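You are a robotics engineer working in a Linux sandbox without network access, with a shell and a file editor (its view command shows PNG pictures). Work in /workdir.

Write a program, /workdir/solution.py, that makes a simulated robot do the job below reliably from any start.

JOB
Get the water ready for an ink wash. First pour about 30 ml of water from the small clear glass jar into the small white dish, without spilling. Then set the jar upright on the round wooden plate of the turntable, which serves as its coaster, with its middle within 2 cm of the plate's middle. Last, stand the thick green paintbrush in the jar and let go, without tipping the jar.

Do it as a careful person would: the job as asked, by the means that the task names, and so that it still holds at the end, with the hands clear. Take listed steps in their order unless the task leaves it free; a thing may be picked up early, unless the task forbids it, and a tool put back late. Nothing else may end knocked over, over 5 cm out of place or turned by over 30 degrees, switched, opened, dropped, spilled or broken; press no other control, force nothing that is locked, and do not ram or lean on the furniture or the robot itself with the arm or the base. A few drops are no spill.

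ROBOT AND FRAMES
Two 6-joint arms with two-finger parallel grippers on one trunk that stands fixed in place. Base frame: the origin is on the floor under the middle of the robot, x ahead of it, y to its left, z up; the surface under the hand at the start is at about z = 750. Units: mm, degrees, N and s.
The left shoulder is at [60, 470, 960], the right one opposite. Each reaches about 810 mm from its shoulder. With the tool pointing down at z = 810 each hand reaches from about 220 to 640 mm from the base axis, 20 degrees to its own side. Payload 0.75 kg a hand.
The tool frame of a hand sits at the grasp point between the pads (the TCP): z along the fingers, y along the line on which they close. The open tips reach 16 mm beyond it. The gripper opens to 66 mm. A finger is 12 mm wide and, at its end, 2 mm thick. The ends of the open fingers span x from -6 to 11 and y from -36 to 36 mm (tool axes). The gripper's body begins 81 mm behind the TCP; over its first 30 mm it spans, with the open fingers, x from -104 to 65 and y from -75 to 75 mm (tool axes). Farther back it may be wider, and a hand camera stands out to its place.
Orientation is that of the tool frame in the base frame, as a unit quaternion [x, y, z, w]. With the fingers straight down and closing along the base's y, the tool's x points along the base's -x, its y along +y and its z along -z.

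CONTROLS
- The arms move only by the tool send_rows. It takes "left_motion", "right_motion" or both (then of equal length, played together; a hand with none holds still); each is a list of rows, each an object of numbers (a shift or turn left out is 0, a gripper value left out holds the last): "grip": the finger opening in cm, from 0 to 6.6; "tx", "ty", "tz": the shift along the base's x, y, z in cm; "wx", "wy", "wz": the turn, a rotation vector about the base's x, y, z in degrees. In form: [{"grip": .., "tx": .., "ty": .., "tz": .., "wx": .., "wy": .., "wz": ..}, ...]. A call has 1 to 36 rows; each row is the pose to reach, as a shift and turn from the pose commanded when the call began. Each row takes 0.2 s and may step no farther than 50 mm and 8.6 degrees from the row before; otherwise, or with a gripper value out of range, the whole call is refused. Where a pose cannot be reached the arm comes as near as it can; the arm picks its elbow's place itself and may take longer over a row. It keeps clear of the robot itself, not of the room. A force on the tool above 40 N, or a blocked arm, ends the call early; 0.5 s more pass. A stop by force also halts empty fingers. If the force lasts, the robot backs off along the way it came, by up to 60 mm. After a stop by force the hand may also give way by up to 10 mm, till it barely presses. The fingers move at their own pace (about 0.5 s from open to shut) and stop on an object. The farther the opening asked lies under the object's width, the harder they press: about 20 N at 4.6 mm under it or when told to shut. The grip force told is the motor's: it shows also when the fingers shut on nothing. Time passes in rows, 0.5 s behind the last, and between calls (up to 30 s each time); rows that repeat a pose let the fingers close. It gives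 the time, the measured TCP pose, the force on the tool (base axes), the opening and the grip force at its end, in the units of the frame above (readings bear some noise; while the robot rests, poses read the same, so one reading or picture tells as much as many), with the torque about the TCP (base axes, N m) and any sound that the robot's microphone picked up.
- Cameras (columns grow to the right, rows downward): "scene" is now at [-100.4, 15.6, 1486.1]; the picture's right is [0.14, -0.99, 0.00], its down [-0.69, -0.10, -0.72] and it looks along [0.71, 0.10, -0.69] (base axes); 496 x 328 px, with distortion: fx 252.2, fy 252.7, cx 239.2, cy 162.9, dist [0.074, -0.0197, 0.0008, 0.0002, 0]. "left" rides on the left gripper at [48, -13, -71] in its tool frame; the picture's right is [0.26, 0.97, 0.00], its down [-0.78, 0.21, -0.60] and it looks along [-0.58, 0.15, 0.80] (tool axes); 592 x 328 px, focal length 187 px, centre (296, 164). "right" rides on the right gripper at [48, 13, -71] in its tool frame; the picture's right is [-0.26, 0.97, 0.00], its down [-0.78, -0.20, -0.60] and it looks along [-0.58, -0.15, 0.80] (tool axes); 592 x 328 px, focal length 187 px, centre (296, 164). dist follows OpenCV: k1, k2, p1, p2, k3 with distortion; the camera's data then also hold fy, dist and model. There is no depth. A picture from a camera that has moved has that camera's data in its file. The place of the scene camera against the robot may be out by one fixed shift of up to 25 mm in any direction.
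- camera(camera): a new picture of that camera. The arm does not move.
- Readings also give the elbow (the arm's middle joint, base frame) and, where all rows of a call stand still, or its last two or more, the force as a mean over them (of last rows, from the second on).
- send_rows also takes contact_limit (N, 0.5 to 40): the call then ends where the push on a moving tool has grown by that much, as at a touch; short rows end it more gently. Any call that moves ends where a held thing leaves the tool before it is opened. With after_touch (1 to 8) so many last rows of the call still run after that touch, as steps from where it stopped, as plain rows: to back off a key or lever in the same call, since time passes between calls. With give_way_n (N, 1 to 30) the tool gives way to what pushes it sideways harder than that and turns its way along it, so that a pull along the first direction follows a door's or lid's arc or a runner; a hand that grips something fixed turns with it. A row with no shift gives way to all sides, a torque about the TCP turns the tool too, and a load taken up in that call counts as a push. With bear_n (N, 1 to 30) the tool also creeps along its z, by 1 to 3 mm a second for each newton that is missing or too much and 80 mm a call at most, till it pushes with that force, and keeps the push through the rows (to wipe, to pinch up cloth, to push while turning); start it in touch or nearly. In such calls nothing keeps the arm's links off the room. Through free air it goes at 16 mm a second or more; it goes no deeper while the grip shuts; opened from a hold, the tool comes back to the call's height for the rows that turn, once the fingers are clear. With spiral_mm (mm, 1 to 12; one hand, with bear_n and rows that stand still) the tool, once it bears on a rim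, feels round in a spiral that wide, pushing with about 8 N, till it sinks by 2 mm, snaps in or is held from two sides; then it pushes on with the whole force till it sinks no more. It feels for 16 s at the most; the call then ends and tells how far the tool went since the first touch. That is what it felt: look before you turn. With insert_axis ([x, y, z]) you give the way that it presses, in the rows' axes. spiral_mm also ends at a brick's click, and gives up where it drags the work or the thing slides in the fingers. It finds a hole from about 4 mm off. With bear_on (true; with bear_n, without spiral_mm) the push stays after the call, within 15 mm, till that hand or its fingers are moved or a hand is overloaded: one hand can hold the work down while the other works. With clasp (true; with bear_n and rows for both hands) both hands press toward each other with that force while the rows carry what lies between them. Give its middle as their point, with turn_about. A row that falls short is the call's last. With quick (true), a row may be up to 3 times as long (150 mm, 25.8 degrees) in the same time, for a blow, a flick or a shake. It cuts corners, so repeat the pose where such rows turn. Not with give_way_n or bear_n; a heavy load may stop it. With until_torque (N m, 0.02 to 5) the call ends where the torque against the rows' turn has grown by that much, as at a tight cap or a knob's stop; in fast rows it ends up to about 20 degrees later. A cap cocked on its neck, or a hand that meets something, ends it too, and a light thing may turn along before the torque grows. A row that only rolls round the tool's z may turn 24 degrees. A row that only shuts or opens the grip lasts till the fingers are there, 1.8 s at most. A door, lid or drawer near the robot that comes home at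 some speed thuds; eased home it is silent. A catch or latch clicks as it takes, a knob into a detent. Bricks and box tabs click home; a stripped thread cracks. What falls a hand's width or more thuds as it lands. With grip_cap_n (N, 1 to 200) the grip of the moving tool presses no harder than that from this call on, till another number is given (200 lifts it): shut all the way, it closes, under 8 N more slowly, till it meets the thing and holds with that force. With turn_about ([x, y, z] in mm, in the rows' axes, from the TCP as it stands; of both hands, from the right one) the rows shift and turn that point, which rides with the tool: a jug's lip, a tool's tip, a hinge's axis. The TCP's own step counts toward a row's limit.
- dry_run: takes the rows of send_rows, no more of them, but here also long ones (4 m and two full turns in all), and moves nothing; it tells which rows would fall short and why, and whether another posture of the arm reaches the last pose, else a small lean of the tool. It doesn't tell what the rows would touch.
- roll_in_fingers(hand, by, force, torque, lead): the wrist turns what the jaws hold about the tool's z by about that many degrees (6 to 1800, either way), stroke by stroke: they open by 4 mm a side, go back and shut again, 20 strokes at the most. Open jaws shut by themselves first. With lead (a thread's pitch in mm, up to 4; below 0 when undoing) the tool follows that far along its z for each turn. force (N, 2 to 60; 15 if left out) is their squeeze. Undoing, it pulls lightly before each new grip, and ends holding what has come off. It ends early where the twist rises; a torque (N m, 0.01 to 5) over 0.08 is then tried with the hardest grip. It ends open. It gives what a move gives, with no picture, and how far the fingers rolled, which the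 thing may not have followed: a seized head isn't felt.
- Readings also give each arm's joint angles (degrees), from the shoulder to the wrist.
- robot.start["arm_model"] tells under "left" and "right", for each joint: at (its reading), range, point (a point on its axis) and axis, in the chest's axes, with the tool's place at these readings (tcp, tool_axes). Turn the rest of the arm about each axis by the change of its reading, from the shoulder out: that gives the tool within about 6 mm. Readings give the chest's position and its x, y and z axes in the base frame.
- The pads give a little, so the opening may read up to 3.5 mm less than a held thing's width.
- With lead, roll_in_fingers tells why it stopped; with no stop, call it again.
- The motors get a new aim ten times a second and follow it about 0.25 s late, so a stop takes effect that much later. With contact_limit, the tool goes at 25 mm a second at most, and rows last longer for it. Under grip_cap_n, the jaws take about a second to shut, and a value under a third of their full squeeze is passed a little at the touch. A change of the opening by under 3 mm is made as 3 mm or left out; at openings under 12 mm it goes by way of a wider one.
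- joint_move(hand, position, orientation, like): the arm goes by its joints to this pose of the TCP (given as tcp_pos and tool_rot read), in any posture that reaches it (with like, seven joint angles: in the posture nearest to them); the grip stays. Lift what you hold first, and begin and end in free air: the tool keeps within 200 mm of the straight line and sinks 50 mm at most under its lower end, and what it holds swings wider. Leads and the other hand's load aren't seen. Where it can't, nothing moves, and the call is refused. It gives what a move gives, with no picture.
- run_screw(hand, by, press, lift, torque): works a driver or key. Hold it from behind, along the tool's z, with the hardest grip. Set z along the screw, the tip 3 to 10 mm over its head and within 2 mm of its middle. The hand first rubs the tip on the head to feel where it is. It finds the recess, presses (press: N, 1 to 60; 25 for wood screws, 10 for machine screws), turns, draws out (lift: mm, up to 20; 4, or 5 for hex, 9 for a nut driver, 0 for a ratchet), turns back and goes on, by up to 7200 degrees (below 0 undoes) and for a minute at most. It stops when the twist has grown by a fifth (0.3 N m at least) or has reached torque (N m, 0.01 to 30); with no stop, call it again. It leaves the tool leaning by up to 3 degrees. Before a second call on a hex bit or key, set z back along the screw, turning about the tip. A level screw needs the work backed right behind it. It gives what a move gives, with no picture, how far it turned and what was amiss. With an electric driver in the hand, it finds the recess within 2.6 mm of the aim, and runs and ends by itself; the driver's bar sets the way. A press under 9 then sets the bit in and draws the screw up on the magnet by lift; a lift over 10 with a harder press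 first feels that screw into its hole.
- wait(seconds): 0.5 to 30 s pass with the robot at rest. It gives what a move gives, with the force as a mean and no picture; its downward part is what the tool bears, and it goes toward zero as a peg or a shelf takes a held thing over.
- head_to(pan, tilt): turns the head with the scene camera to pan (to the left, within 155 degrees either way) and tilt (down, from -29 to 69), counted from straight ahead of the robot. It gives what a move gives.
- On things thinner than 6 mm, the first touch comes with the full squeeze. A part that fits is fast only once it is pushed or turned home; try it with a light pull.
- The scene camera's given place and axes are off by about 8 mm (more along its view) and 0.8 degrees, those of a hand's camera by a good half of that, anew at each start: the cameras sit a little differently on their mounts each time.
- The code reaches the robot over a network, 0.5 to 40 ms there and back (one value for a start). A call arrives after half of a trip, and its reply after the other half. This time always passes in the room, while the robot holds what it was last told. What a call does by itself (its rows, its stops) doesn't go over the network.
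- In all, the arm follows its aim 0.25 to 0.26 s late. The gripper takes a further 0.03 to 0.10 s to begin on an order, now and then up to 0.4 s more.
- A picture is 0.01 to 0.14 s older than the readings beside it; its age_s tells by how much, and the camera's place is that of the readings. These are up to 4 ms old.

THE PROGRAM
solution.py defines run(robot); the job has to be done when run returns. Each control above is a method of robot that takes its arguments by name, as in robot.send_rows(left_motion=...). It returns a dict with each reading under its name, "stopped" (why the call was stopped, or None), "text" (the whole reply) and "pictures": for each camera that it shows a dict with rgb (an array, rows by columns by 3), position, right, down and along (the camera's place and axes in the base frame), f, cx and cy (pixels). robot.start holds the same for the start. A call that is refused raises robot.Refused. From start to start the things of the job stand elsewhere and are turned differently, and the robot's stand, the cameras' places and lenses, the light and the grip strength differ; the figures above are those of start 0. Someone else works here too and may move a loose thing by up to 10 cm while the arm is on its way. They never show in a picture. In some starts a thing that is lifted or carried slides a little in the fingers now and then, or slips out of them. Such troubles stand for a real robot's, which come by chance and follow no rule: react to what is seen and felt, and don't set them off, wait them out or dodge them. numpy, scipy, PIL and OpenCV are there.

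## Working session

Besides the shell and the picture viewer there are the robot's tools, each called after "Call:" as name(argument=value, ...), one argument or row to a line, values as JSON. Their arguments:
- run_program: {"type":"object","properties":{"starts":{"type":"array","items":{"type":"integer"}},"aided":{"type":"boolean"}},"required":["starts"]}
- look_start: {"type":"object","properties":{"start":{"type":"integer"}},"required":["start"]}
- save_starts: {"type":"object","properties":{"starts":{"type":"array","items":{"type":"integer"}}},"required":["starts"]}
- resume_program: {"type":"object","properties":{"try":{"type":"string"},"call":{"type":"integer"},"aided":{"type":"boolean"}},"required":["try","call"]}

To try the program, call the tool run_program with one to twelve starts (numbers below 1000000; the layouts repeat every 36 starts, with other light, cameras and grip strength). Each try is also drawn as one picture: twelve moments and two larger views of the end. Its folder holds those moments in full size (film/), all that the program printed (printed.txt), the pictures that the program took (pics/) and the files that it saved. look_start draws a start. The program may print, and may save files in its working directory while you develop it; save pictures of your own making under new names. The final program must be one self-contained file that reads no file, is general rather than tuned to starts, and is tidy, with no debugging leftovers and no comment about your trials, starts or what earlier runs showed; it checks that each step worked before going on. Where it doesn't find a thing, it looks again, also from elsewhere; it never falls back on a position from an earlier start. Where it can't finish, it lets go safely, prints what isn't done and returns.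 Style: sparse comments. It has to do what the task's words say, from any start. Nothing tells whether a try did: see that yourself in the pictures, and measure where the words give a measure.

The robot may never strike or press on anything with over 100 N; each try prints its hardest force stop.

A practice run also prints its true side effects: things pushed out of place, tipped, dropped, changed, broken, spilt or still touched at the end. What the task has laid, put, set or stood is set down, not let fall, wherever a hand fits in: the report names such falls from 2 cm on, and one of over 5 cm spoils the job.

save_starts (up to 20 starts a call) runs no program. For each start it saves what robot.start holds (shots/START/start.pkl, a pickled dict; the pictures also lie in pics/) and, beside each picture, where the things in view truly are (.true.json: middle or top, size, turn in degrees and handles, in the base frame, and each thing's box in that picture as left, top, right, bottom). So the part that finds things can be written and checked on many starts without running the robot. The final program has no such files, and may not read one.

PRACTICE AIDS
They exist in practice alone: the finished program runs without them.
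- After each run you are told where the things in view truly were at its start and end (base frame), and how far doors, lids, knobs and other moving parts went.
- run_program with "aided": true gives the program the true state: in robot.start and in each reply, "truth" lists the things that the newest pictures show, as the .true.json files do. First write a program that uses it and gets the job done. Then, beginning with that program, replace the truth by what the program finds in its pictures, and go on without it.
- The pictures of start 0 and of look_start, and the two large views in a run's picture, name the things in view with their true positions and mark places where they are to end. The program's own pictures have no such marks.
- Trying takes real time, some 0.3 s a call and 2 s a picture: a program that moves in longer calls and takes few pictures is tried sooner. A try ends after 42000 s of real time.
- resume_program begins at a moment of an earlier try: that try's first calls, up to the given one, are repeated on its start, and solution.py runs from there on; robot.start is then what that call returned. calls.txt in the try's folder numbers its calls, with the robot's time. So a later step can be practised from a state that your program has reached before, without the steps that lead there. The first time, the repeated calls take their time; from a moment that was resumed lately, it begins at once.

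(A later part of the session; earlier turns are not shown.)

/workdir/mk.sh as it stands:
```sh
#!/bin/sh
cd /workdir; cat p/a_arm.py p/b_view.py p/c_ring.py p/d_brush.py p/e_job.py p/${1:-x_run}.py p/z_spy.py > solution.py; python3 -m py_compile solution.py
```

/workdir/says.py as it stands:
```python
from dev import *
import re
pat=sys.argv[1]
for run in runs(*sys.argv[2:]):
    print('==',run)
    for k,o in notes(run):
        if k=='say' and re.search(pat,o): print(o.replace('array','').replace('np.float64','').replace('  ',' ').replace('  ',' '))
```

Call:
run_program(
  starts=[396,397,398,399,400,401,402,403,404,405,406,603],
)

```text
start 396: the program ran to its end; ended at 542 s after 424 calls; force stops 0; side effects: none; picture: runs/068_start396/film.png
truly, at the start (base frame, mm): water jar middle [446.0, 110.0, 794.0], turned -104.0 degrees; mixing dish middle [560.0, 257.0, 765.0], turned -75.0 degrees; turntable top [470.0, -50.0, 795.0], turned -90.0 degrees; ink brush middle [470.0, -200.0, 756.0], turned -90.0 degrees; turntable plate middle [470.0, -50.0, 788.0], turned to -0.0 degrees (shut 0.0, open 360.0)
truly, at the end (base frame, mm): water jar middle [460.0, -49.0, 839.0], turned -99.0 degrees; mixing dish middle [560.0, 257.0, 765.0], turned -76.0 degrees; turntable top [467.0, -42.0, 795.0], turned -67.0 degrees; ink brush middle [447.0, -36.0, 880.0], turned 61.0 degrees
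truly, parts that move: turntable plate turns from 0 (shut) to 360 (open) degrees: -0 at the start, -0 to 23.9 on the way, 21.3 at the end
The dish holds about 29 ml.

start 397: the program ran to its end; ended at 216 s after 141 calls; force stops 0; side effects: none; picture: runs/068_start397/film.png
truly, at the start (base frame, mm): water jar middle [373.0, 127.0, 794.0], turned 153.0 degrees; mixing dish middle [558.0, 302.0, 765.0], turned -18.0 degrees; turntable top [470.0, -100.0, 795.0], turned -90.0 degrees; ink brush middle [470.0, -250.0, 756.0], turned -90.0 degrees; turntable plate middle [470.0, -100.0, 788.0], turned to -0.0 degrees (shut 0.0, open 360.0)
truly, at the end (base frame, mm): water jar middle [471.0, -102.0, 839.0], turned 149.0 degrees; mixing dish middle [558.0, 302.0, 765.0], turned -18.0 degrees; turntable top [470.0, -100.0, 795.0], turned -93.0 degrees; ink brush middle [475.0, -84.0, 880.0], turned -70.0 degrees
truly, parts that move: turntable plate turns from 0 (shut) to 360 (open) degrees: -0 at the start, -3.3 to 0.1 on the way, -3.3 at the end
The dish holds about 30 ml.

start 398: the program ran to its end; ended at 222 s after 148 calls; force stops 0; side effects: none; picture: runs/068_start398/film.png
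truly, at the start (base frame, mm): water jar middle [408.0, 38.0, 794.0], turned 32.0 degrees; mixing dish middle [510.0, 286.0, 765.0], turned -79.0 degrees; turntable top [470.0, -100.0, 795.0], turned -90.0 degrees; ink brush middle [470.0, -250.0, 756.0], turned -90.0 degrees; turntable plate middle [470.0, -100.0, 788.0], turned to -0.0 degrees (shut 0.0, open 360.0)
truly, at the end (base frame, mm): water jar middle [472.0, -100.0, 839.0], turned 24.0 degrees; mixing dish middle [510.0, 286.0, 765.0], turned -79.0 degrees; turntable top [470.0, -100.0, 795.0], turned -83.0 degrees; ink brush middle [477.0, -82.0, 880.0], turned -73.0 degrees; turntable plate middle [470.0, -100.0, 788.0], turned to 6.5 degrees (shut 0.0, open 360.0)
truly, parts that move: turntable plate turns from 0 (shut) to 360 (open) degrees: -0 at the start, -0.1 to 6.5 on the way, 6.5 at the end
The dish holds about 31 ml.

start 399: the program ran to its end; ended at 229 s after 147 calls; force stops 0; side effects: none; picture: runs/068_start399/film.png
truly, at the start (base frame, mm): water jar middle [337.0, 164.0, 794.0], turned 26.0 degrees; mixing dish middle [511.0, 272.0, 765.0], turned -147.0 degrees; turntable top [420.0, -50.0, 795.0], turned -90.0 degrees; ink brush middle [420.0, -200.0, 756.0], turned -90.0 degrees; turntable plate middle [420.0, -50.0, 788.0], turned to -0.0 degrees (shut 0.0, open 360.0)
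truly, at the end (base frame, mm): water jar middle [418.0, -59.0, 839.0], turned 23.0 degrees; mixing dish middle [511.0, 272.0, 765.0], turned -147.0 degrees; turntable top [420.0, -50.0, 795.0], turned -92.0 degrees; ink brush middle [419.0, -41.0, 880.0], turned -67.0 degrees
truly, parts that move: turntable plate turns from 0 (shut) to 360 (open) degrees: -0 at the start, -2.5 to -0 on the way, -2.5 at the end
The dish holds about 26 ml.

start 400: the program ran to its end; ended at 321 s after 213 calls; force stops 0; side effects: none; picture: runs/068_start400/film.png
truly, at the start (base frame, mm): water jar middle [360.0, 80.0, 794.0], turned -39.0 degrees; mixing dish middle [578.0, 336.0, 765.0], turned -92.0 degrees; turntable top [470.0, -100.0, 795.0], turned -90.0 degrees; ink brush middle [470.0, -250.0, 756.0], turned -90.0 degrees; turntable plate middle [470.0, -100.0, 788.0], turned to -0.0 degrees (shut 0.0, open 360.0)
truly, at the end (base frame, mm): water jar middle [470.0, -98.0, 839.0], turned -56.0 degrees; mixing dish middle [578.0, 336.0, 765.0], turned -92.0 degrees; turntable top [470.0, -100.0, 795.0], turned -92.0 degrees; ink brush middle [477.0, -82.0, 880.0], turned -39.0 degrees; turntable plate middle [470.0, -100.0, 788.0], turned to -1.5 degrees (shut 0.0, open 360.0)
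truly, parts that move: turntable plate turns from 0 (shut) to 360 (open) degrees: -0 at the start, -1.5 to 1.8 on the way, -1.5 at the end
The dish holds about 27 ml.

start 401: the program ran to its end; ended at 230 s after 150 calls; force stops 0; side effects: none; picture: runs/068_start401/film.png
truly, at the start (base frame, mm): water jar middle [629.0, 137.0, 794.0], turned 9.0 degrees; mixing dish middle [528.0, 305.0, 765.0], turned 106.0 degrees; turntable top [520.0, -100.0, 795.0], turned -90.0 degrees; ink brush middle [520.0, -250.0, 756.0], turned -90.0 degrees; turntable plate middle [520.0, -100.0, 788.0], turned to -0.0 degrees (shut 0.0, open 360.0)
truly, at the end (base frame, mm): water jar middle [522.0, -97.0, 839.0], turned -19.0 degrees; mixing dish middle [528.0, 305.0, 765.0], turned 106.0 degrees; turntable top [520.0, -100.0, 795.0], turned -96.0 degrees; ink brush middle [529.0, -81.0, 880.0], turned -26.0 degrees
truly, parts that move: turntable plate turns from 0 (shut) to 360 (open) degrees: -0 at the start, -5.6 to 1.1 on the way, -5.6 at the end
The dish holds about 32 ml.

start 402: the program ran to its end; ended at 220 s after 143 calls; force stops 0; side effects: none; picture: runs/068_start402/film.png
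truly, at the start (base frame, mm): water jar middle [412.0, 49.0, 794.0], turned 109.0 degrees; mixing dish middle [366.0, 220.0, 765.0], turned 132.0 degrees; turntable top [470.0, -100.0, 795.0], turned -90.0 degrees; ink brush middle [470.0, -250.0, 756.0], turned -90.0 degrees; turntable plate middle [470.0, -100.0, 788.0], turned to -0.0 degrees (shut 0.0, open 360.0)
truly, at the end (base frame, mm): water jar middle [470.0, -101.0, 839.0], turned 100.0 degrees; mixing dish middle [366.0, 220.0, 765.0], turned 132.0 degrees; turntable top [470.0, -100.0, 795.0], turned -89.0 degrees; ink brush middle [475.0, -83.0, 880.0], turned -80.0 degrees; turntable plate middle [470.0, -100.0, 788.0], turned to 0.7 degrees (shut 0.0, open 360.0)
truly, parts that move: turntable plate turns from 0 (shut) to 360 (open) degrees: -0 at the start, -0.4 to 1.7 on the way, 0.7 at the end
The dish holds about 30 ml.

start 403: the program ran to its end; ended at 244 s after 163 calls; force stops 0; side effects: none; picture: runs/068_start403/film.png
truly, at the start (base frame, mm): water jar middle [518.0, 61.0, 794.0], turned 0.0 degrees; mixing dish middle [576.0, 248.0, 765.0], turned -97.0 degrees; turntable top [520.0, -100.0, 795.0], turned -90.0 degrees; ink brush middle [520.0, -250.0, 756.0], turned -90.0 degrees; turntable plate middle [520.0, -100.0, 788.0], turned to -0.0 degrees (shut 0.0, open 360.0)
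truly, at the end (base frame, mm): water jar middle [523.0, -98.0, 839.0], turned -11.0 degrees; mixing dish middle [576.0, 248.0, 765.0], turned -97.0 degrees; turntable top [520.0, -100.0, 795.0], turned -91.0 degrees; ink brush middle [532.0, -81.0, 880.0], turned -52.0 degrees
truly, parts that move: turntable plate turns from 0 (shut) to 360 (open) degrees: -0 at the start, -1.4 to 0.9 on the way, -1.1 at the end
The dish holds about 28 ml.

start 404: the program ran to its end; ended at 343 s after 252 calls; force stops 0; side effects: none; picture: runs/068_start404/film.png
truly, at the start (base frame, mm): water jar middle [552.0, 129.0, 794.0], turned 171.0 degrees; mixing dish middle [495.0, 264.0, 765.0], turned -114.0 degrees; turntable top [470.0, -100.0, 795.0], turned -90.0 degrees; ink brush middle [470.0, -250.0, 756.0], turned -90.0 degrees; turntable plate middle [470.0, -100.0, 788.0], turned to -0.0 degrees (shut 0.0, open 360.0)
truly, at the end (base frame, mm): water jar middle [474.0, -97.0, 839.0], turned 145.0 degrees; mixing dish middle [495.0, 264.0, 765.0], turned -114.0 degrees; turntable top [470.0, -100.0, 795.0], turned -95.0 degrees; ink brush middle [481.0, -80.0, 880.0], turned -94.0 degrees
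truly, parts that move: turntable plate turns from 0 (shut) to 360 (open) degrees: -0 at the start, -5.4 to 0.4 on the way, -5.4 at the end; dimmer dial turns from 0 (shut) to 240 (open) degrees: 0 at the start, 0 to 0 on the way, 0 at the end; light box switch turns from -10 (shut) to 10 (open) degrees: -10 at the start, -10 to -10 on the way, -10 at the end
The dish holds about 30 ml.

start 405: the program ran to its end; ended at 221 s after 139 calls; force stops 0; side effects: none; picture: runs/068_start405/film.png
truly, at the start (base frame, mm): water jar middle [479.0, 96.0, 794.0], turned -18.0 degrees; mixing dish middle [536.0, 228.0, 765.0], turned 152.0 degrees; turntable top [470.0, -50.0, 795.0], turned -90.0 degrees; ink brush middle [470.0, -200.0, 756.0], turned -90.0 degrees; turntable plate middle [470.0, -50.0, 788.0], turned to -0.0 degrees (shut 0.0, open 360.0)
truly, at the end (base frame, mm): water jar middle [471.0, -48.0, 839.0], turned -31.0 degrees; mixing dish middle [536.0, 228.0, 765.0], turned 151.0 degrees; turntable top [470.0, -50.0, 795.0], turned -96.0 degrees; ink brush middle [474.0, -30.0, 880.0], turned -56.0 degrees
truly, parts that move: turntable plate turns from 0 (shut) to 360 (open) degrees: -0 at the start, -5.9 to 0.6 on the way, -5.9 at the end
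The dish holds about 29 ml.

start 406: the program ran to its end; ended at 234 s after 154 calls; force stops 0; side effects: none; picture: runs/068_start406/film.png
truly, at the start (base frame, mm): water jar middle [492.0, 65.0, 794.0], turned 95.0 degrees; mixing dish middle [506.0, 271.0, 765.0], turned -126.0 degrees; turntable top [470.0, -150.0, 795.0], turned -90.0 degrees; ink brush middle [470.0, -300.0, 756.0], turned -90.0 degrees; turntable plate middle [470.0, -150.0, 788.0], turned to -0.0 degrees (shut 0.0, open 360.0)
truly, at the end (base frame, mm): water jar middle [468.0, -151.0, 839.0], turned 66.0 degrees; mixing dish middle [506.0, 271.0, 765.0], turned -126.0 degrees; turntable top [470.0, -150.0, 795.0], turned -95.0 degrees; ink brush middle [471.0, -133.0, 880.0], turned -60.0 degrees; turntable plate middle [470.0, -150.0, 788.0], turned to -5.3 degrees (shut 0.0, open 360.0)
truly, parts that move: turntable plate turns from 0 (shut) to 360 (open) degrees: -0 at the start, -5.3 to -0 on the way, -5.3 at the end
The dish holds about 28 ml.

start 603: the program ran to its end; ended at 394 s after 180 calls; force stops 0; side effects: water jar tipped; spilled 113 ml or g; water jar was dropped, not set down; something was spilt; picture: runs/068_start603/film.png
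truly, at the start (base frame, mm): water jar middle [338.0, 121.0, 794.0], turned 48.0 degrees; mixing dish middle [494.0, 99.0, 765.0], turned 2.0 degrees; turntable top [420.0, -100.0, 795.0], turned -90.0 degrees; ink brush middle [420.0, -250.0, 756.0], turned -90.0 degrees; turntable plate middle [420.0, -100.0, 788.0], turned to -0.0 degrees (shut 0.0, open 360.0)
truly, at the end (base frame, mm): water jar middle [394.0, 80.0, 785.0], turned 4.0 degrees; mixing dish middle [494.0, 99.0, 765.0], turned 2.0 degrees; turntable top [420.0, -100.0, 795.0], turned -107.0 degrees; ink brush middle [420.0, -250.0, 756.0], turned -90.0 degrees; turntable plate middle [420.0, -100.0, 788.0], turned to -17.3 degrees (shut 0.0, open 360.0)
truly, parts that move: turntable plate turns from 0 (shut) to 360 (open) degrees: -0 at the start, -17.3 to -0 on the way, -17.3 at the end; dimmer dial turns from 0 (shut) to 240 (open) degrees: 0 at the start, 0 to 0 on the way, 0 at the end; light box switch turns from -10 (shut) to 10 (open) degrees: -10 at the start, -10 to -10 on the way, -10 at the end
The dish holds about 32 ml.
Stopped: the jar is not to be seen.
Not done: setting the jar on the plate.
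Not done: standing the brush in the jar.
```

View /workdir/runs/068_start603/film.png

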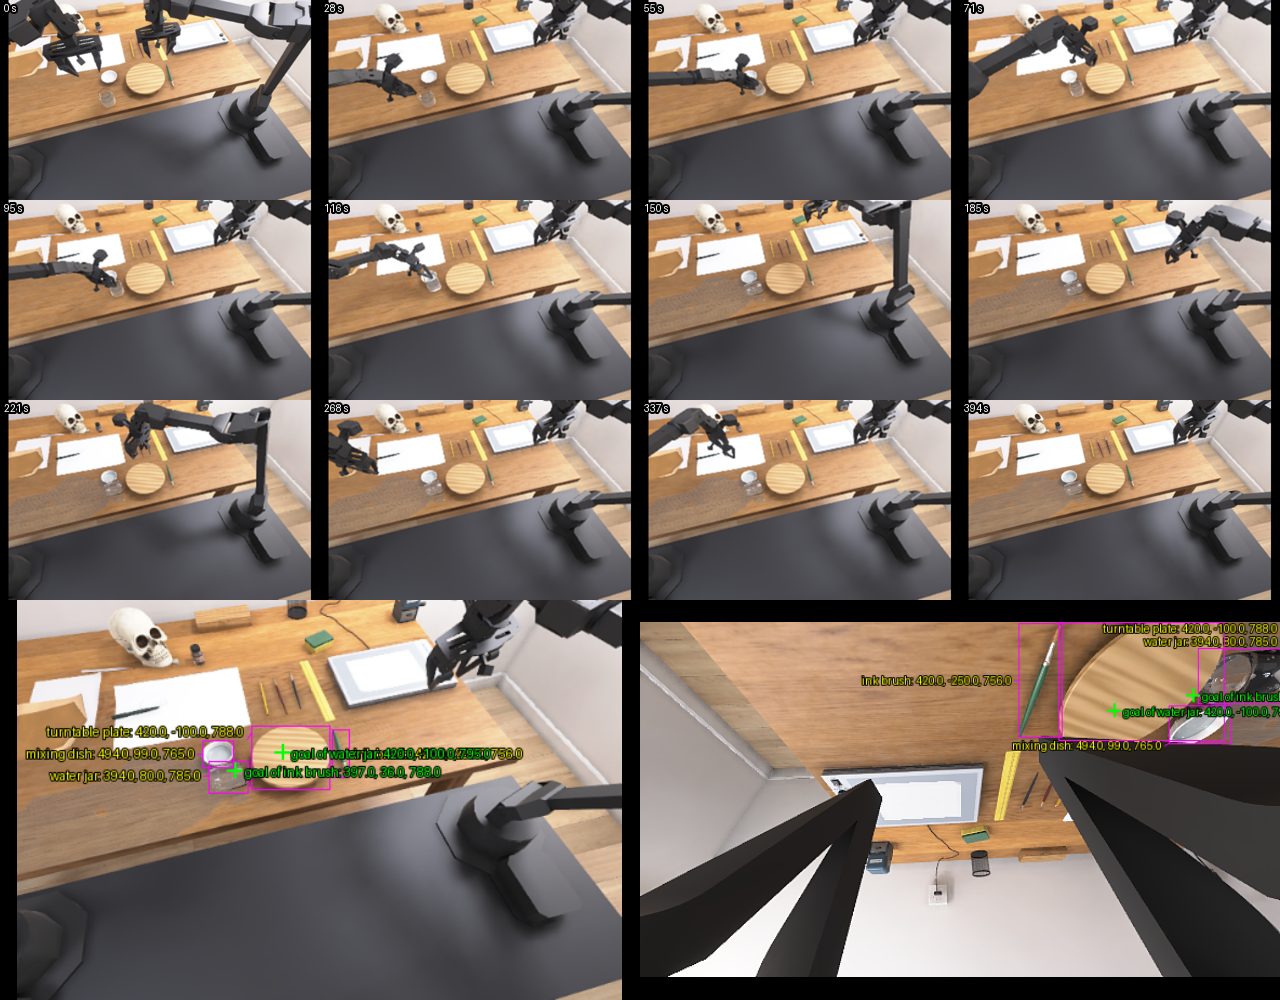

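```bash
cd /workdir && cat pk.py; ls runs/068_start603/pics | grep png | tr '\n' ' '; sed -n 28,85p runs/068_start603/calls.txt | cut -c1-200
```

```text
from dev import *
# pk.py run cols scale picnumbers...
run=glob.glob('runs/'+sys.argv[1])[0]
it=[(cv2.imread(f)[...,::-1],f.split('/')[-1]) for n in sys.argv[4:] for f in glob.glob(f'{run}/pics/{int(n):03d}_*.png')]
sheet(it,int(sys.argv[2]),float(sys.argv[3]))
000_left.png 000_right.png 000_scene.png 003_left.png 006_left.png 008_left.png 010_left.png 013_left.png 015_left.png 018_left.png 020_left.png 023_left.png 025_left.png 028_left.png 030_left.png 032_left.png 035_left.png 043_left.png 056_left.png 059_left.png 061_left.png 063_left.png 066_left.png 068_left.png 071_left.png 073_left.png 076_left.png 078_left.png 081_left.png 084_left.png 085_left.png 088_left.png 090_left.png 094_left.png 096_left.png 104_left.png 106_left.png 111_right.png 113_right.png 116_right.png 118_right.png 121_right.png 123_right.png 126_right.png 128_right.png 131_right.png 133_right.png 136_right.png 138_right.png 141_right.png 143_right.png 146_right.png 148_right.png 150_right.png 153_right.png 155_right.png 157_right.png 160_right.png 162_right.png 165_left.png 168_left.png 170_left.png 172_left.png 175_left.png 177_left.png 179_left.png 182_left.png 184_left.png 186_left.png 189_left.png 191_left.png 193_left.png 196_left.png 198_left.png 200_left.png 203_left.png 205_left.png 207_left.png 209_left.png 212_left.png 214_left.png 28 48.1 s send_rows
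29 48.1 s camera
30 51.0 s send_rows
31 51.7 s send_rows
32 52.4 s send_rows
33 54.7 s send_rows
34 55.4 s send_rows
35 56.1 s send_rows
36 56.1 s camera
37 58.9 s send_rows
38 60.0 s send_rows
39 61.1 s send_rows
40 62.2 s send_rows
41 63.3 s send_rows
42 64.4 s send_rows
43 65.7 s send_rows
44 67.6 s send_rows
45 68.7 s send_rows
46 70.1 s send_rows
47 70.1 s camera
48 71.4 s send_rows
49 71.4 s camera
50 73.4 s send_rows
51 73.4 s camera
52 75.8 s send_rows
53 75.8 s camera
54 78.0 s send_rows
55 78.0 s camera
56 82.6 s send_rows
57 82.6 s camera
58 86.6 s send_rows
59 86.6 s camera
60 91.0 s send_rows
61 91.0 s camera
62 94.8 s send_rows
63 94.8 s camera
64 99.0 s send_rows
65 99.0 s camera
66 100.7 s send_rows
67 100.7 s camera
68 102.5 s send_rows
69 103.2 s send_rows
70 103.2 s camera
71 103.6 s camera
72 107.9 s send_rows
73 107.9 s camera
74 110.7 s send_rows
75 110.7 s camera
76 111.9 s send_rows
77 115.7 s send_rows
78 115.7 s camera
79 120.7 s send_rows
80 120.7 s camera
81 123.3 s send_rows
82 125.2 s send_rows
83 126.5 s send_rows
84 128.4 s send_rows
85 129.9 s send_rows
```

```bash
cd /workdir && rm -f v/a.png; python3 pk.py 068_start603 4 0.62 25 28 30 32 35 43 56 59 68 71 73 76 78 81 84 85 88 90 94 96; sed -n 85,100p runs/068_start603/calls.txt; sed -n 15,28p runs/068_start603/calls.txt
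```

```text
85 129.9 s send_rows
86 129.9 s camera
87 132.4 s send_rows
88 132.4 s camera
89 134.2 s send_rows
90 136.7 s send_rows
91 139.2 s send_rows
92 139.2 s camera
93 144.1 s send_rows
94 144.1 s camera
95 149.8 s send_rows
96 149.8 s camera
97 154.4 s send_rows
98 154.4 s camera
99 160.8 s send_rows
100 160.8 s camera
15 28.4 s camera
16 32.8 s send_rows
17 32.8 s camera
18 36.8 s send_rows
19 36.8 s camera
20 41.0 s send_rows
21 41.0 s camera
22 42.8 s send_rows
23 42.8 s camera
24 44.7 s send_rows
25 44.7 s camera
26 46.4 s send_rows
27 46.4 s camera
28 48.1 s send_rows
```

View /workdir/v/a.png

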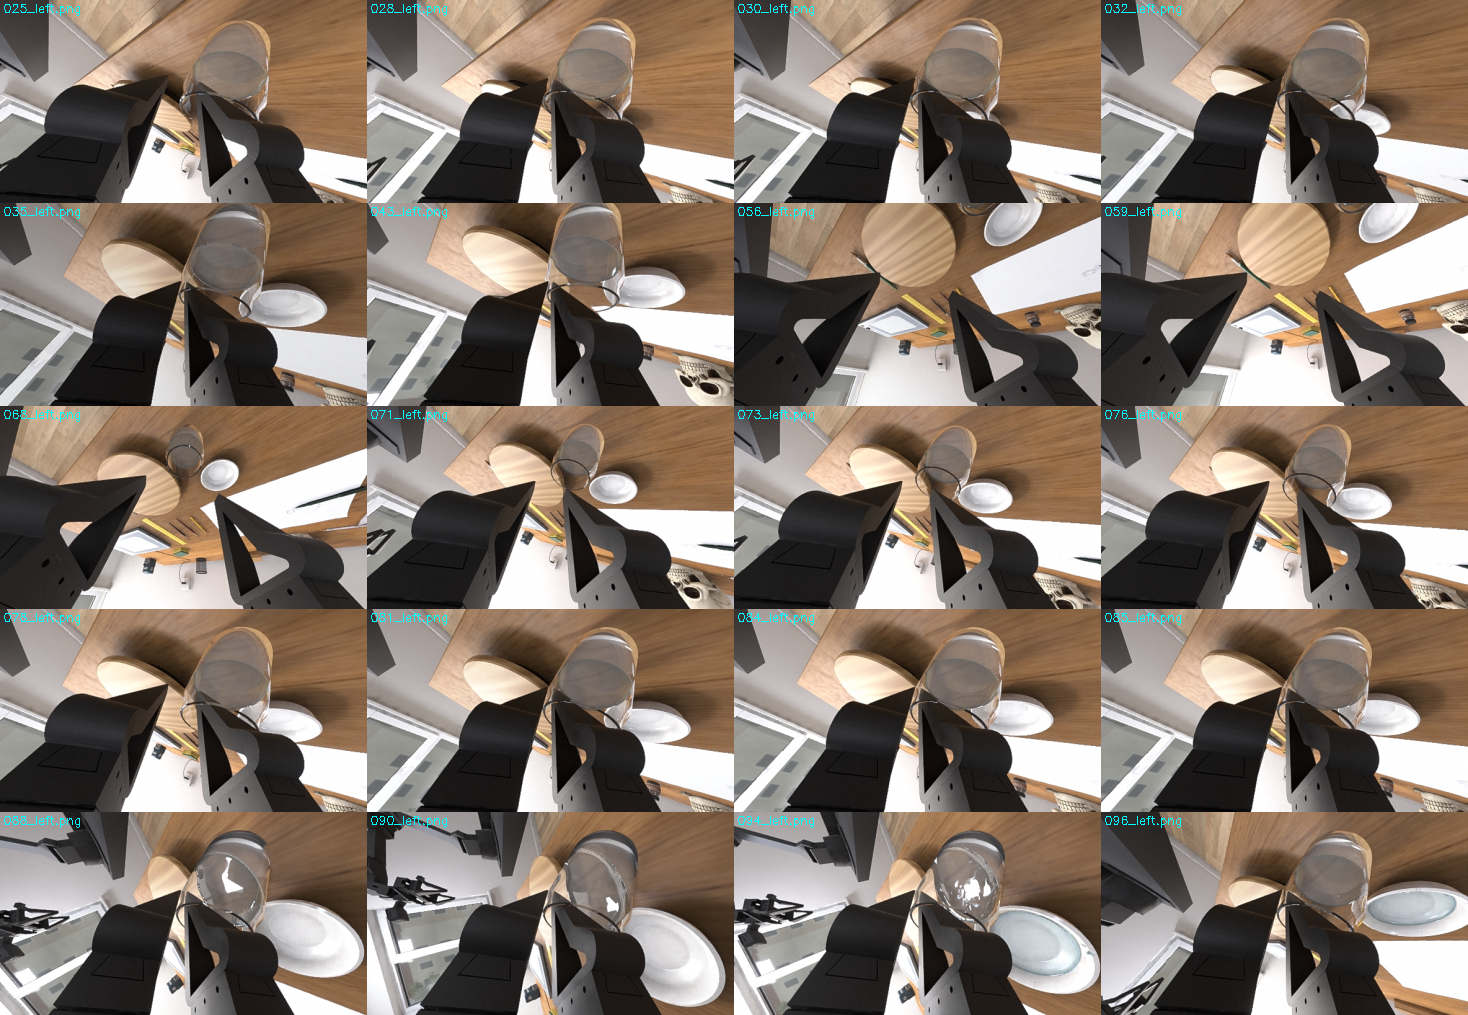

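```bash
cd /workdir && ./mk.sh x_pour1; rm -f v/a.png; python3 pk.py 068_start603 3 0.8 96 104 106; ls runs/068_start603 runs/068_start603/film
```

```text
runs/068_start603:
calls.txt
film
film.png
pics
printed.txt
solution.py

runs/068_start603/film:
00_0s.png
01_28s.png
02_55s.png
03_71s.png
04_95s.png
05_116s.png
06_150s.png
07_185s.png
08_221s.png
09_268s.png
10_337s.png
11_394s.png
```

View /workdir/v/a.png

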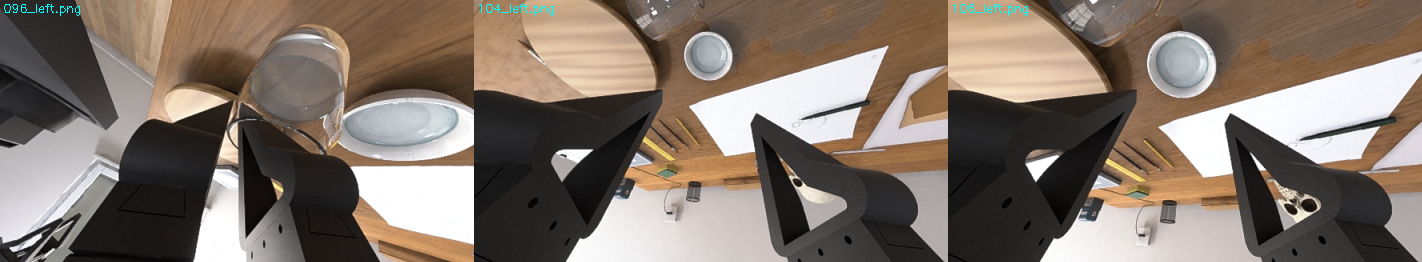

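Call:
run_program(
  starts=[603],
  aided=true,
)

```text
start 603: the program ran to its end; ended at 85 s after 52 calls; force stops 0; side effects: none; picture: runs/069_start603/film.png
truly, at the start (base frame, mm): water jar middle [338.0, 121.0, 794.0], turned 48.0 degrees; mixing dish middle [494.0, 99.0, 765.0], turned 2.0 degrees; turntable top [420.0, -100.0, 795.0], turned -90.0 degrees; ink brush middle [420.0, -250.0, 756.0], turned -90.0 degrees; turntable plate middle [420.0, -100.0, 788.0], turned to -0.0 degrees (shut 0.0, open 360.0)
truly, at the end (base frame, mm): water jar middle [416.0, -115.0, 839.0], turned 39.0 degrees; mixing dish middle [494.0, 99.0, 765.0], turned 2.0 degrees; turntable top [420.0, -100.0, 795.0], turned -90.0 degrees; ink brush middle [420.0, -250.0, 756.0], turned -90.0 degrees; turntable plate middle [420.0, -100.0, 788.0], turned to 0.4 degrees (shut 0.0, open 360.0); drawing sheet middle [750.0, 196.0, 750.0], its own corners [[602.0, 401.0, 750.0], [600.0, -9.0, 758.0], [898.0, -10.0, 754.0], [898.0, 410.0, 754.0]], 100% lying open; graphite pencil middle [716.0, -73.0, 754.0], turned -2.0 degrees; drawing pen middle [747.0, 326.0, 756.0], turned -173.0 degrees; dip pen middle [715.0, -127.0, 754.0], turned 95.0 degrees; pen cap middle [740.0, 384.0, 758.0], turned -173.0 degrees; ink brush middle [725.0, -184.0, 754.0], turned -95.0 degrees
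truly, parts that move: turntable plate turns from 0 (shut) to 360 (open) degrees: -0 at the start, -0 to 1 on the way, 0.4 at the end
The dish holds about 40 ml.
```

```bash
cd /workdir && python3 says.py 'water|held|yaw|ready|EARLY|GAUGE|jar-dish|\] dish|\] plate|\] in' 069 | cut -c1-200; cat > solution.py <<'EOF'
def run(robot):
    print([x for x in robot.start["text"].split("\n") if not x.startswith(("right","chest","head"))])
    r = robot.camera(camera="left")
    r = robot.camera(camera="scene")
    t = r.get("truth")
    if isinstance(t, dict): t = t.get("things", t)
    print([(x["name"], x.get("centre"), x.get("tilt")) for x in t or [] if "jar" in x["name"]])
EOF
```

```text
== runs/069_start603
[9] yaw 22 531.97
[15] water 37.09 0.75 [-0.4 0.3 0. ]
[17] water 54.25 0.55 [ 0.4 -2.5 0.3]
[19] water 43.57 0.46 [ 0.3 -0.8 0. ]
[21] in 0.35 0.64 [-0.9 0.3 1.2] [ 0.4 -1.1 0. ] -1.38 [ 0. -0.2 0.5 0. -0.2 3.7]
[23] held 0.43 [-5.5 26.6 -2.6] axis [-28.3 -13.6 -48. ] tilt 1.11 w 4.90 wet 0.59 40.84 true [[333.0, 118.0, 794.0], 0]
[25] held 0.47 [-4.9 26.5 -3. ] axis [-28. -13.1 -48.2] tilt 1.88 w 4.90 wet 0.56 40.77 true [[331.0, 118.0, 805.0], 2]
[27] held 0.45 [-4.9 26.5 -3.2] axis [-28.2 -13.3 -48.1] tilt 0.77 w 4.90 wet 0.58 40.12 true [[361.0, 90.0, 805.0], 0]
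[29] held 0.50 [-5.3 26.9 -2.8] axis [-27.5 -13.3 -48.5] tilt 0.44 w 4.90 wet 0.64 41.83 true [[392.0, 54.0, 809.0], 0]
[29] dish 0.59 [ 0.6 7.9 -6.2]
[29] plate 0.66 [ 9. -3.4 -12.7] [ 0. 8.3 43.6]
[29] yaw 16 503.36
[31] held 0.57 [-5.6 27. -3.1] axis [-26.7 -14.3 -48.6] tilt 26.78 w 4.90 wet 0.52 41.68 true [[415.0, 68.0, 820.0], 28]
[31] dish 0.63 [ 11.5 -1.7 -10.2]
[33] held 0.59 [-5.4 26.9 -4.2] axis [-26.7 -14.3 -48.6] tilt 48.27 w 4.90 wet 0 None true [[420.0, 74.0, 819.0], 49]
[33] tilt 48.27 49 jar-dish error [12.1 -5.3 -4.4] [ 5.5 -8.4 0. ]
[34] ready 52.61 53 brim 58.22 peak 67.27 depth 45.67 amount 30
[36] held 0.49 [-3.4 25.5 -4.5] axis [-30.7 -12.3 -46.8] tilt 37.34 w 4.90 wet 0.49 53.77 true [[415.0, 71.0, 819.0], 35]
[38] held 0.59 [-2.6 25.5 -5. ] axis [-28.1 -12. -48.5] tilt 2.77 w 4.30 wet 0.69 53.70 true [[395.0, 49.0, 812.0], 7]
[38] dish 0.69 [ 7.4 -0.1 -5.7]
[38] EARLY 0.70 0.73 9.16 40.27
[41] held 0.56 [-2.5 25.7 -4.6] axis [-28.5 -11.6 -48.4] tilt 1.04 w 4.30 wet 0.59 53.26 true [[413.0, -107.0, 852.0], 3]
[41] plate 0.52 [ 4.7 11.2 -6.3] [ 2.3 -3. 37.2]
[52] GAUGE 0.99 9.34 39.51
```

Call:
resume_program(
  try="068_start603",
  call=81,
  aided=true,
)

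```text
start 603: the program ran to its end; ended at 123 s after 2 calls; force stops 0; side effects: water jar is still touched; picture: runs/070_start603/film.png
truly, at the start (base frame, mm): water jar middle [338.0, 121.0, 794.0], turned 48.0 degrees; mixing dish middle [494.0, 99.0, 765.0], turned 2.0 degrees; turntable top [420.0, -100.0, 795.0], turned -90.0 degrees; ink brush middle [420.0, -250.0, 756.0], turned -90.0 degrees; turntable plate middle [420.0, -100.0, 788.0], turned to -0.0 degrees (shut 0.0, open 360.0)
truly, at the end (base frame, mm): water jar middle [398.0, 66.0, 857.0], turned 45.0 degrees; mixing dish middle [494.0, 99.0, 765.0], turned 2.0 degrees; turntable top [420.0, -100.0, 795.0], turned -90.0 degrees; ink brush middle [420.0, -250.0, 756.0], turned -90.0 degrees; turntable plate middle [420.0, -100.0, 788.0], turned to -0.0 degrees (shut 0.0, open 360.0); graphite pencil middle [716.0, -73.0, 754.0], turned -2.0 degrees; dip pen middle [715.0, -127.0, 754.0], turned 95.0 degrees; drawing sheet middle [750.0, 196.0, 750.0], its own corners [[602.0, 401.0, 750.0], [600.0, -9.0, 758.0], [898.0, -10.0, 754.0], [898.0, 410.0, 754.0]], 100% lying open; ink brush middle [725.0, -184.0, 754.0], turned -95.0 degrees
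truly, parts that move: turntable plate turns from 0 (shut) to 360 (open) degrees: -0 at the start, -0 to -0 on the way, -0 at the end
['time: 123.3', 'left_tcp_pos: [376.2, 47.8, 892.8]', 'left_tool_rot: [0.386, 0.884, -0.212, 0.156]', 'left_contact_force: [0.7, 0.2, -11.0]', 'left_ft_torque: [0.17, 0.47, -0.13]', 'left_gripper_width: 5.5', 'left_grasp_force: 32.3', 'left_joint angles: [47.7, 23.6, 0.0, 95.6, 25.1, 36.3, -16.6]', 'left_elbow: [177.9, 340.8, 1211.1]', "left joints allow a turn about the tool's z of: [160.0, -190.0]"]
[('water jar', [398.0, 66.0, 857.0], 1)]
```

Call:
resume_program(
  try="068_start603",
  call=82,
  aided=true,
)

```text
start 603: the program ran to its end; ended at 125 s after 2 calls; force stops 0; side effects: water jar tipped; spilled 111 ml or g; water jar was dropped, not set down; something was spilt; picture: runs/071_start603/film.png
truly, at the start (base frame, mm): water jar middle [338.0, 121.0, 794.0], turned 48.0 degrees; mixing dish middle [494.0, 99.0, 765.0], turned 2.0 degrees; turntable top [420.0, -100.0, 795.0], turned -90.0 degrees; ink brush middle [420.0, -250.0, 756.0], turned -90.0 degrees; turntable plate middle [420.0, -100.0, 788.0], turned to -0.0 degrees (shut 0.0, open 360.0)
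truly, at the end (base frame, mm): water jar middle [394.0, 80.0, 785.0], turned 4.0 degrees; mixing dish middle [494.0, 99.0, 765.0], turned 2.0 degrees; turntable top [420.0, -100.0, 795.0], turned -107.0 degrees; ink brush middle [420.0, -250.0, 756.0], turned -90.0 degrees; turntable plate middle [420.0, -100.0, 788.0], turned to -17.3 degrees (shut 0.0, open 360.0); graphite pencil middle [716.0, -73.0, 754.0], turned -2.0 degrees; dip pen middle [715.0, -127.0, 754.0], turned 95.0 degrees; ink brush middle [725.0, -184.0, 754.0], turned -95.0 degrees; ruler middle [710.0, -255.0, 751.0], turned 2.0 degrees
truly, parts that move: turntable plate turns from 0 (shut) to 360 (open) degrees: -0 at the start, -17.3 to -0 on the way, -17.3 at the end
['time: 125.2', 'left_tcp_pos: [389.0, -36.2, 892.0]', 'left_tool_rot: [0.41, 0.873, -0.22, 0.148]', 'left_contact_force: [3.7, -4.5, 1.4]', 'left_ft_torque: [0.27, 0.4, -0.09]', 'left_gripper_width: 0.0', 'left_grasp_force: 25.3', 'left_joint angles: [52.3, 37.3, 0.0, 72.0, 20.5, 45.2, -9.4]', 'left_elbow: [199.9, 288.8, 1163.1]', "left joints allow a turn about the tool's z of: [160.0, -180.0]", 'stopped in row 5 (left hand): the held thing left the tool; the commanded pose is now the measured one']
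[('water jar', [394.0, 80.0, 785.0], 90)]
```

Call:
resume_program(
  try="068_start603",
  call=83,
  aided=true,
)

```text
start 603: the program ran to its end; ended at 127 s after 2 calls; force stops 0; side effects: water jar tipped; spilled 113 ml or g; water jar was dropped, not set down; something was spilt; picture: runs/072_start603/film.png
truly, at the start (base frame, mm): water jar middle [338.0, 121.0, 794.0], turned 48.0 degrees; mixing dish middle [494.0, 99.0, 765.0], turned 2.0 degrees; turntable top [420.0, -100.0, 795.0], turned -90.0 degrees; ink brush middle [420.0, -250.0, 756.0], turned -90.0 degrees; turntable plate middle [420.0, -100.0, 788.0], turned to -0.0 degrees (shut 0.0, open 360.0)
truly, at the end (base frame, mm): water jar middle [394.0, 80.0, 785.0], turned 4.0 degrees; mixing dish middle [494.0, 99.0, 765.0], turned 2.0 degrees; turntable top [420.0, -100.0, 795.0], turned -107.0 degrees; ink brush middle [420.0, -250.0, 756.0], turned -90.0 degrees; turntable plate middle [420.0, -100.0, 788.0], turned to -17.3 degrees (shut 0.0, open 360.0); graphite pencil middle [716.0, -73.0, 754.0], turned -2.0 degrees; dip pen middle [715.0, -127.0, 754.0], turned 95.0 degrees; ink brush middle [725.0, -184.0, 754.0], turned -95.0 degrees; ruler middle [710.0, -255.0, 751.0], turned 2.0 degrees
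truly, parts that move: turntable plate turns from 0 (shut) to 360 (open) degrees: -0 at the start, -17.3 to -0 on the way, -17.3 at the end
['time: 126.5', 'left_tcp_pos: [389.1, -36.1, 891.9]', 'left_tool_rot: [0.411, 0.872, -0.22, 0.148]', 'left_contact_force: [2.1, -2.7, 0.2]', 'left_mean force: [2.78, -2.86, 0.81]', 'left_ft_torque: [0.12, 0.2, -0.08]', 'left_gripper_width: 28.1', 'left_grasp_force: 0.1', 'left_joint angles: [52.3, 37.3, 0.0, 72.0, 20.5, 45.2, -9.4]', 'left_elbow: [200.0, 289.0, 1163.0]', "left joints allow a turn about the tool's z of: [160.0, -180.0]"]
[('water jar', [394.0, 80.0, 785.0], 90)]
```

```bash
cd /workdir && cp final_068.py solution.py; ls runs/068_start396/pics | grep png | sed 's/.png//;s/_left/L/;s/_right/R/' | tr '\n' ' '
```

```text
000L 000R 000_scene 003L 006L 008L 011L 013L 016L 019L 021L 024L 026L 029L 031L 034L 036L 039L 042L 044L 047L 049L 053L 055L 058L 061L 072L 075L 080R 082R 085R 087R 089R 092R 097R 114L 116L 118L 120L 123L 126R 128R 131R 134R 138R 157L 159L 162L 164L 166L 170R 172R 174R 177R 181R 200L 202L 204L 207L 209L 212R 214R 216R 219R 237L 239L 241L 243L 245L 249R 251R 253R 256R 274L 276L 279L 281L 283L 286R 288R 290R 293R 312L 314L 316L 318L 320L 323R 325R 327R 331R 348L 350L 352L 354L 356L 359R 361R 363R 368R 384L 386L 389L 391L 393L 396R 398R 400R 403R 405R 442L 444L 447L 449L 457L 459L 461L 463L 466R 
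```

View /workdir/runs/068_start396/film.png

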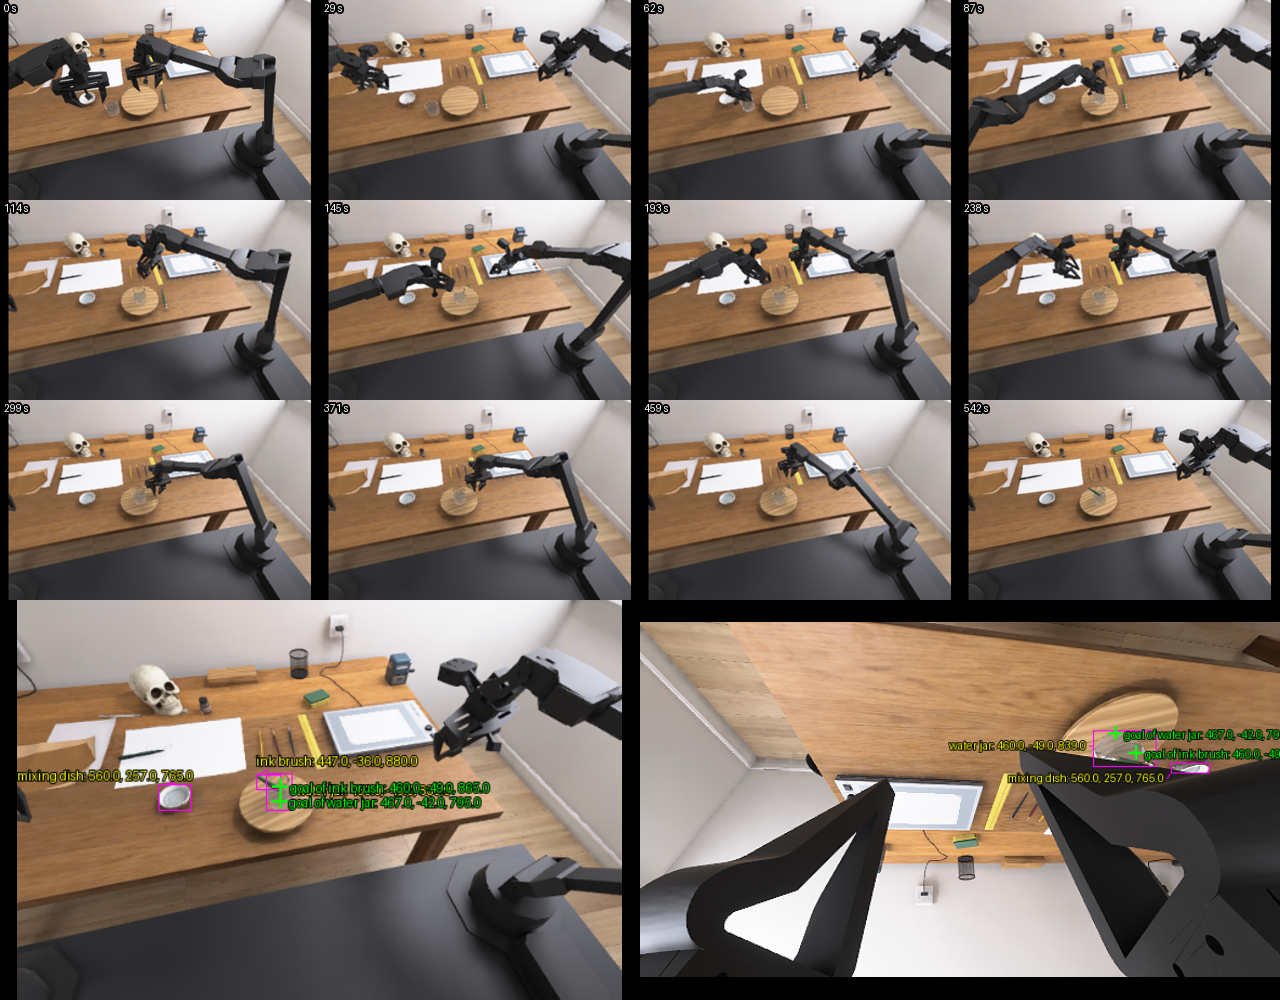

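```bash
cd /workdir && rm -f v/a.png; python3 pk.py 068_start396 4 0.62 87 89 92 97 114 116 126 128 131 134 138 157 170 172 174 177 181 212 216 219 253 256 403 405; sed -n 70,125p runs/068_start396/calls.txt | awk '{printf "%s:%s:%s ",$1,$2,substr($4,1,1)}'
```

```text
70:117.4:s 71:117.4:c 72:119.9:s 73:119.9:c 74:120.9:s 75:120.9:c 76:121.9:s 77:123.2:s 78:124.0:s 79:124.7:s 80:124.7:c 81:125.8:s 82:126.9:s 83:128.1:s 84:129.2:s 85:130.3:s 86:131.4:s 87:132.6:s 88:134.3:s 89:135.6:s 90:138.9:s 91:140.2:s 92:142.1:s 93:145.1:s 94:145.1:c 95:147.6:s 96:147.7:c 97:149.8:s 98:149.8:c 99:152.1:s 100:152.1:c 101:155.2:s 102:155.2:c 103:158.7:s 104:160.5:s 105:160.5:c 106:162.4:s 107:162.4:c 108:163.4:s 109:163.4:c 110:164.3:s 111:165.0:s 112:165.1:c 113:165.8:s 114:166.5:s 115:167.2:s 116:167.2:c 117:168.4:s 118:169.1:s 119:170.2:s 120:171.3:s 121:172.4:s 122:173.6:s 123:174.7:s 124:175.8:s 125:177.5:s 
```

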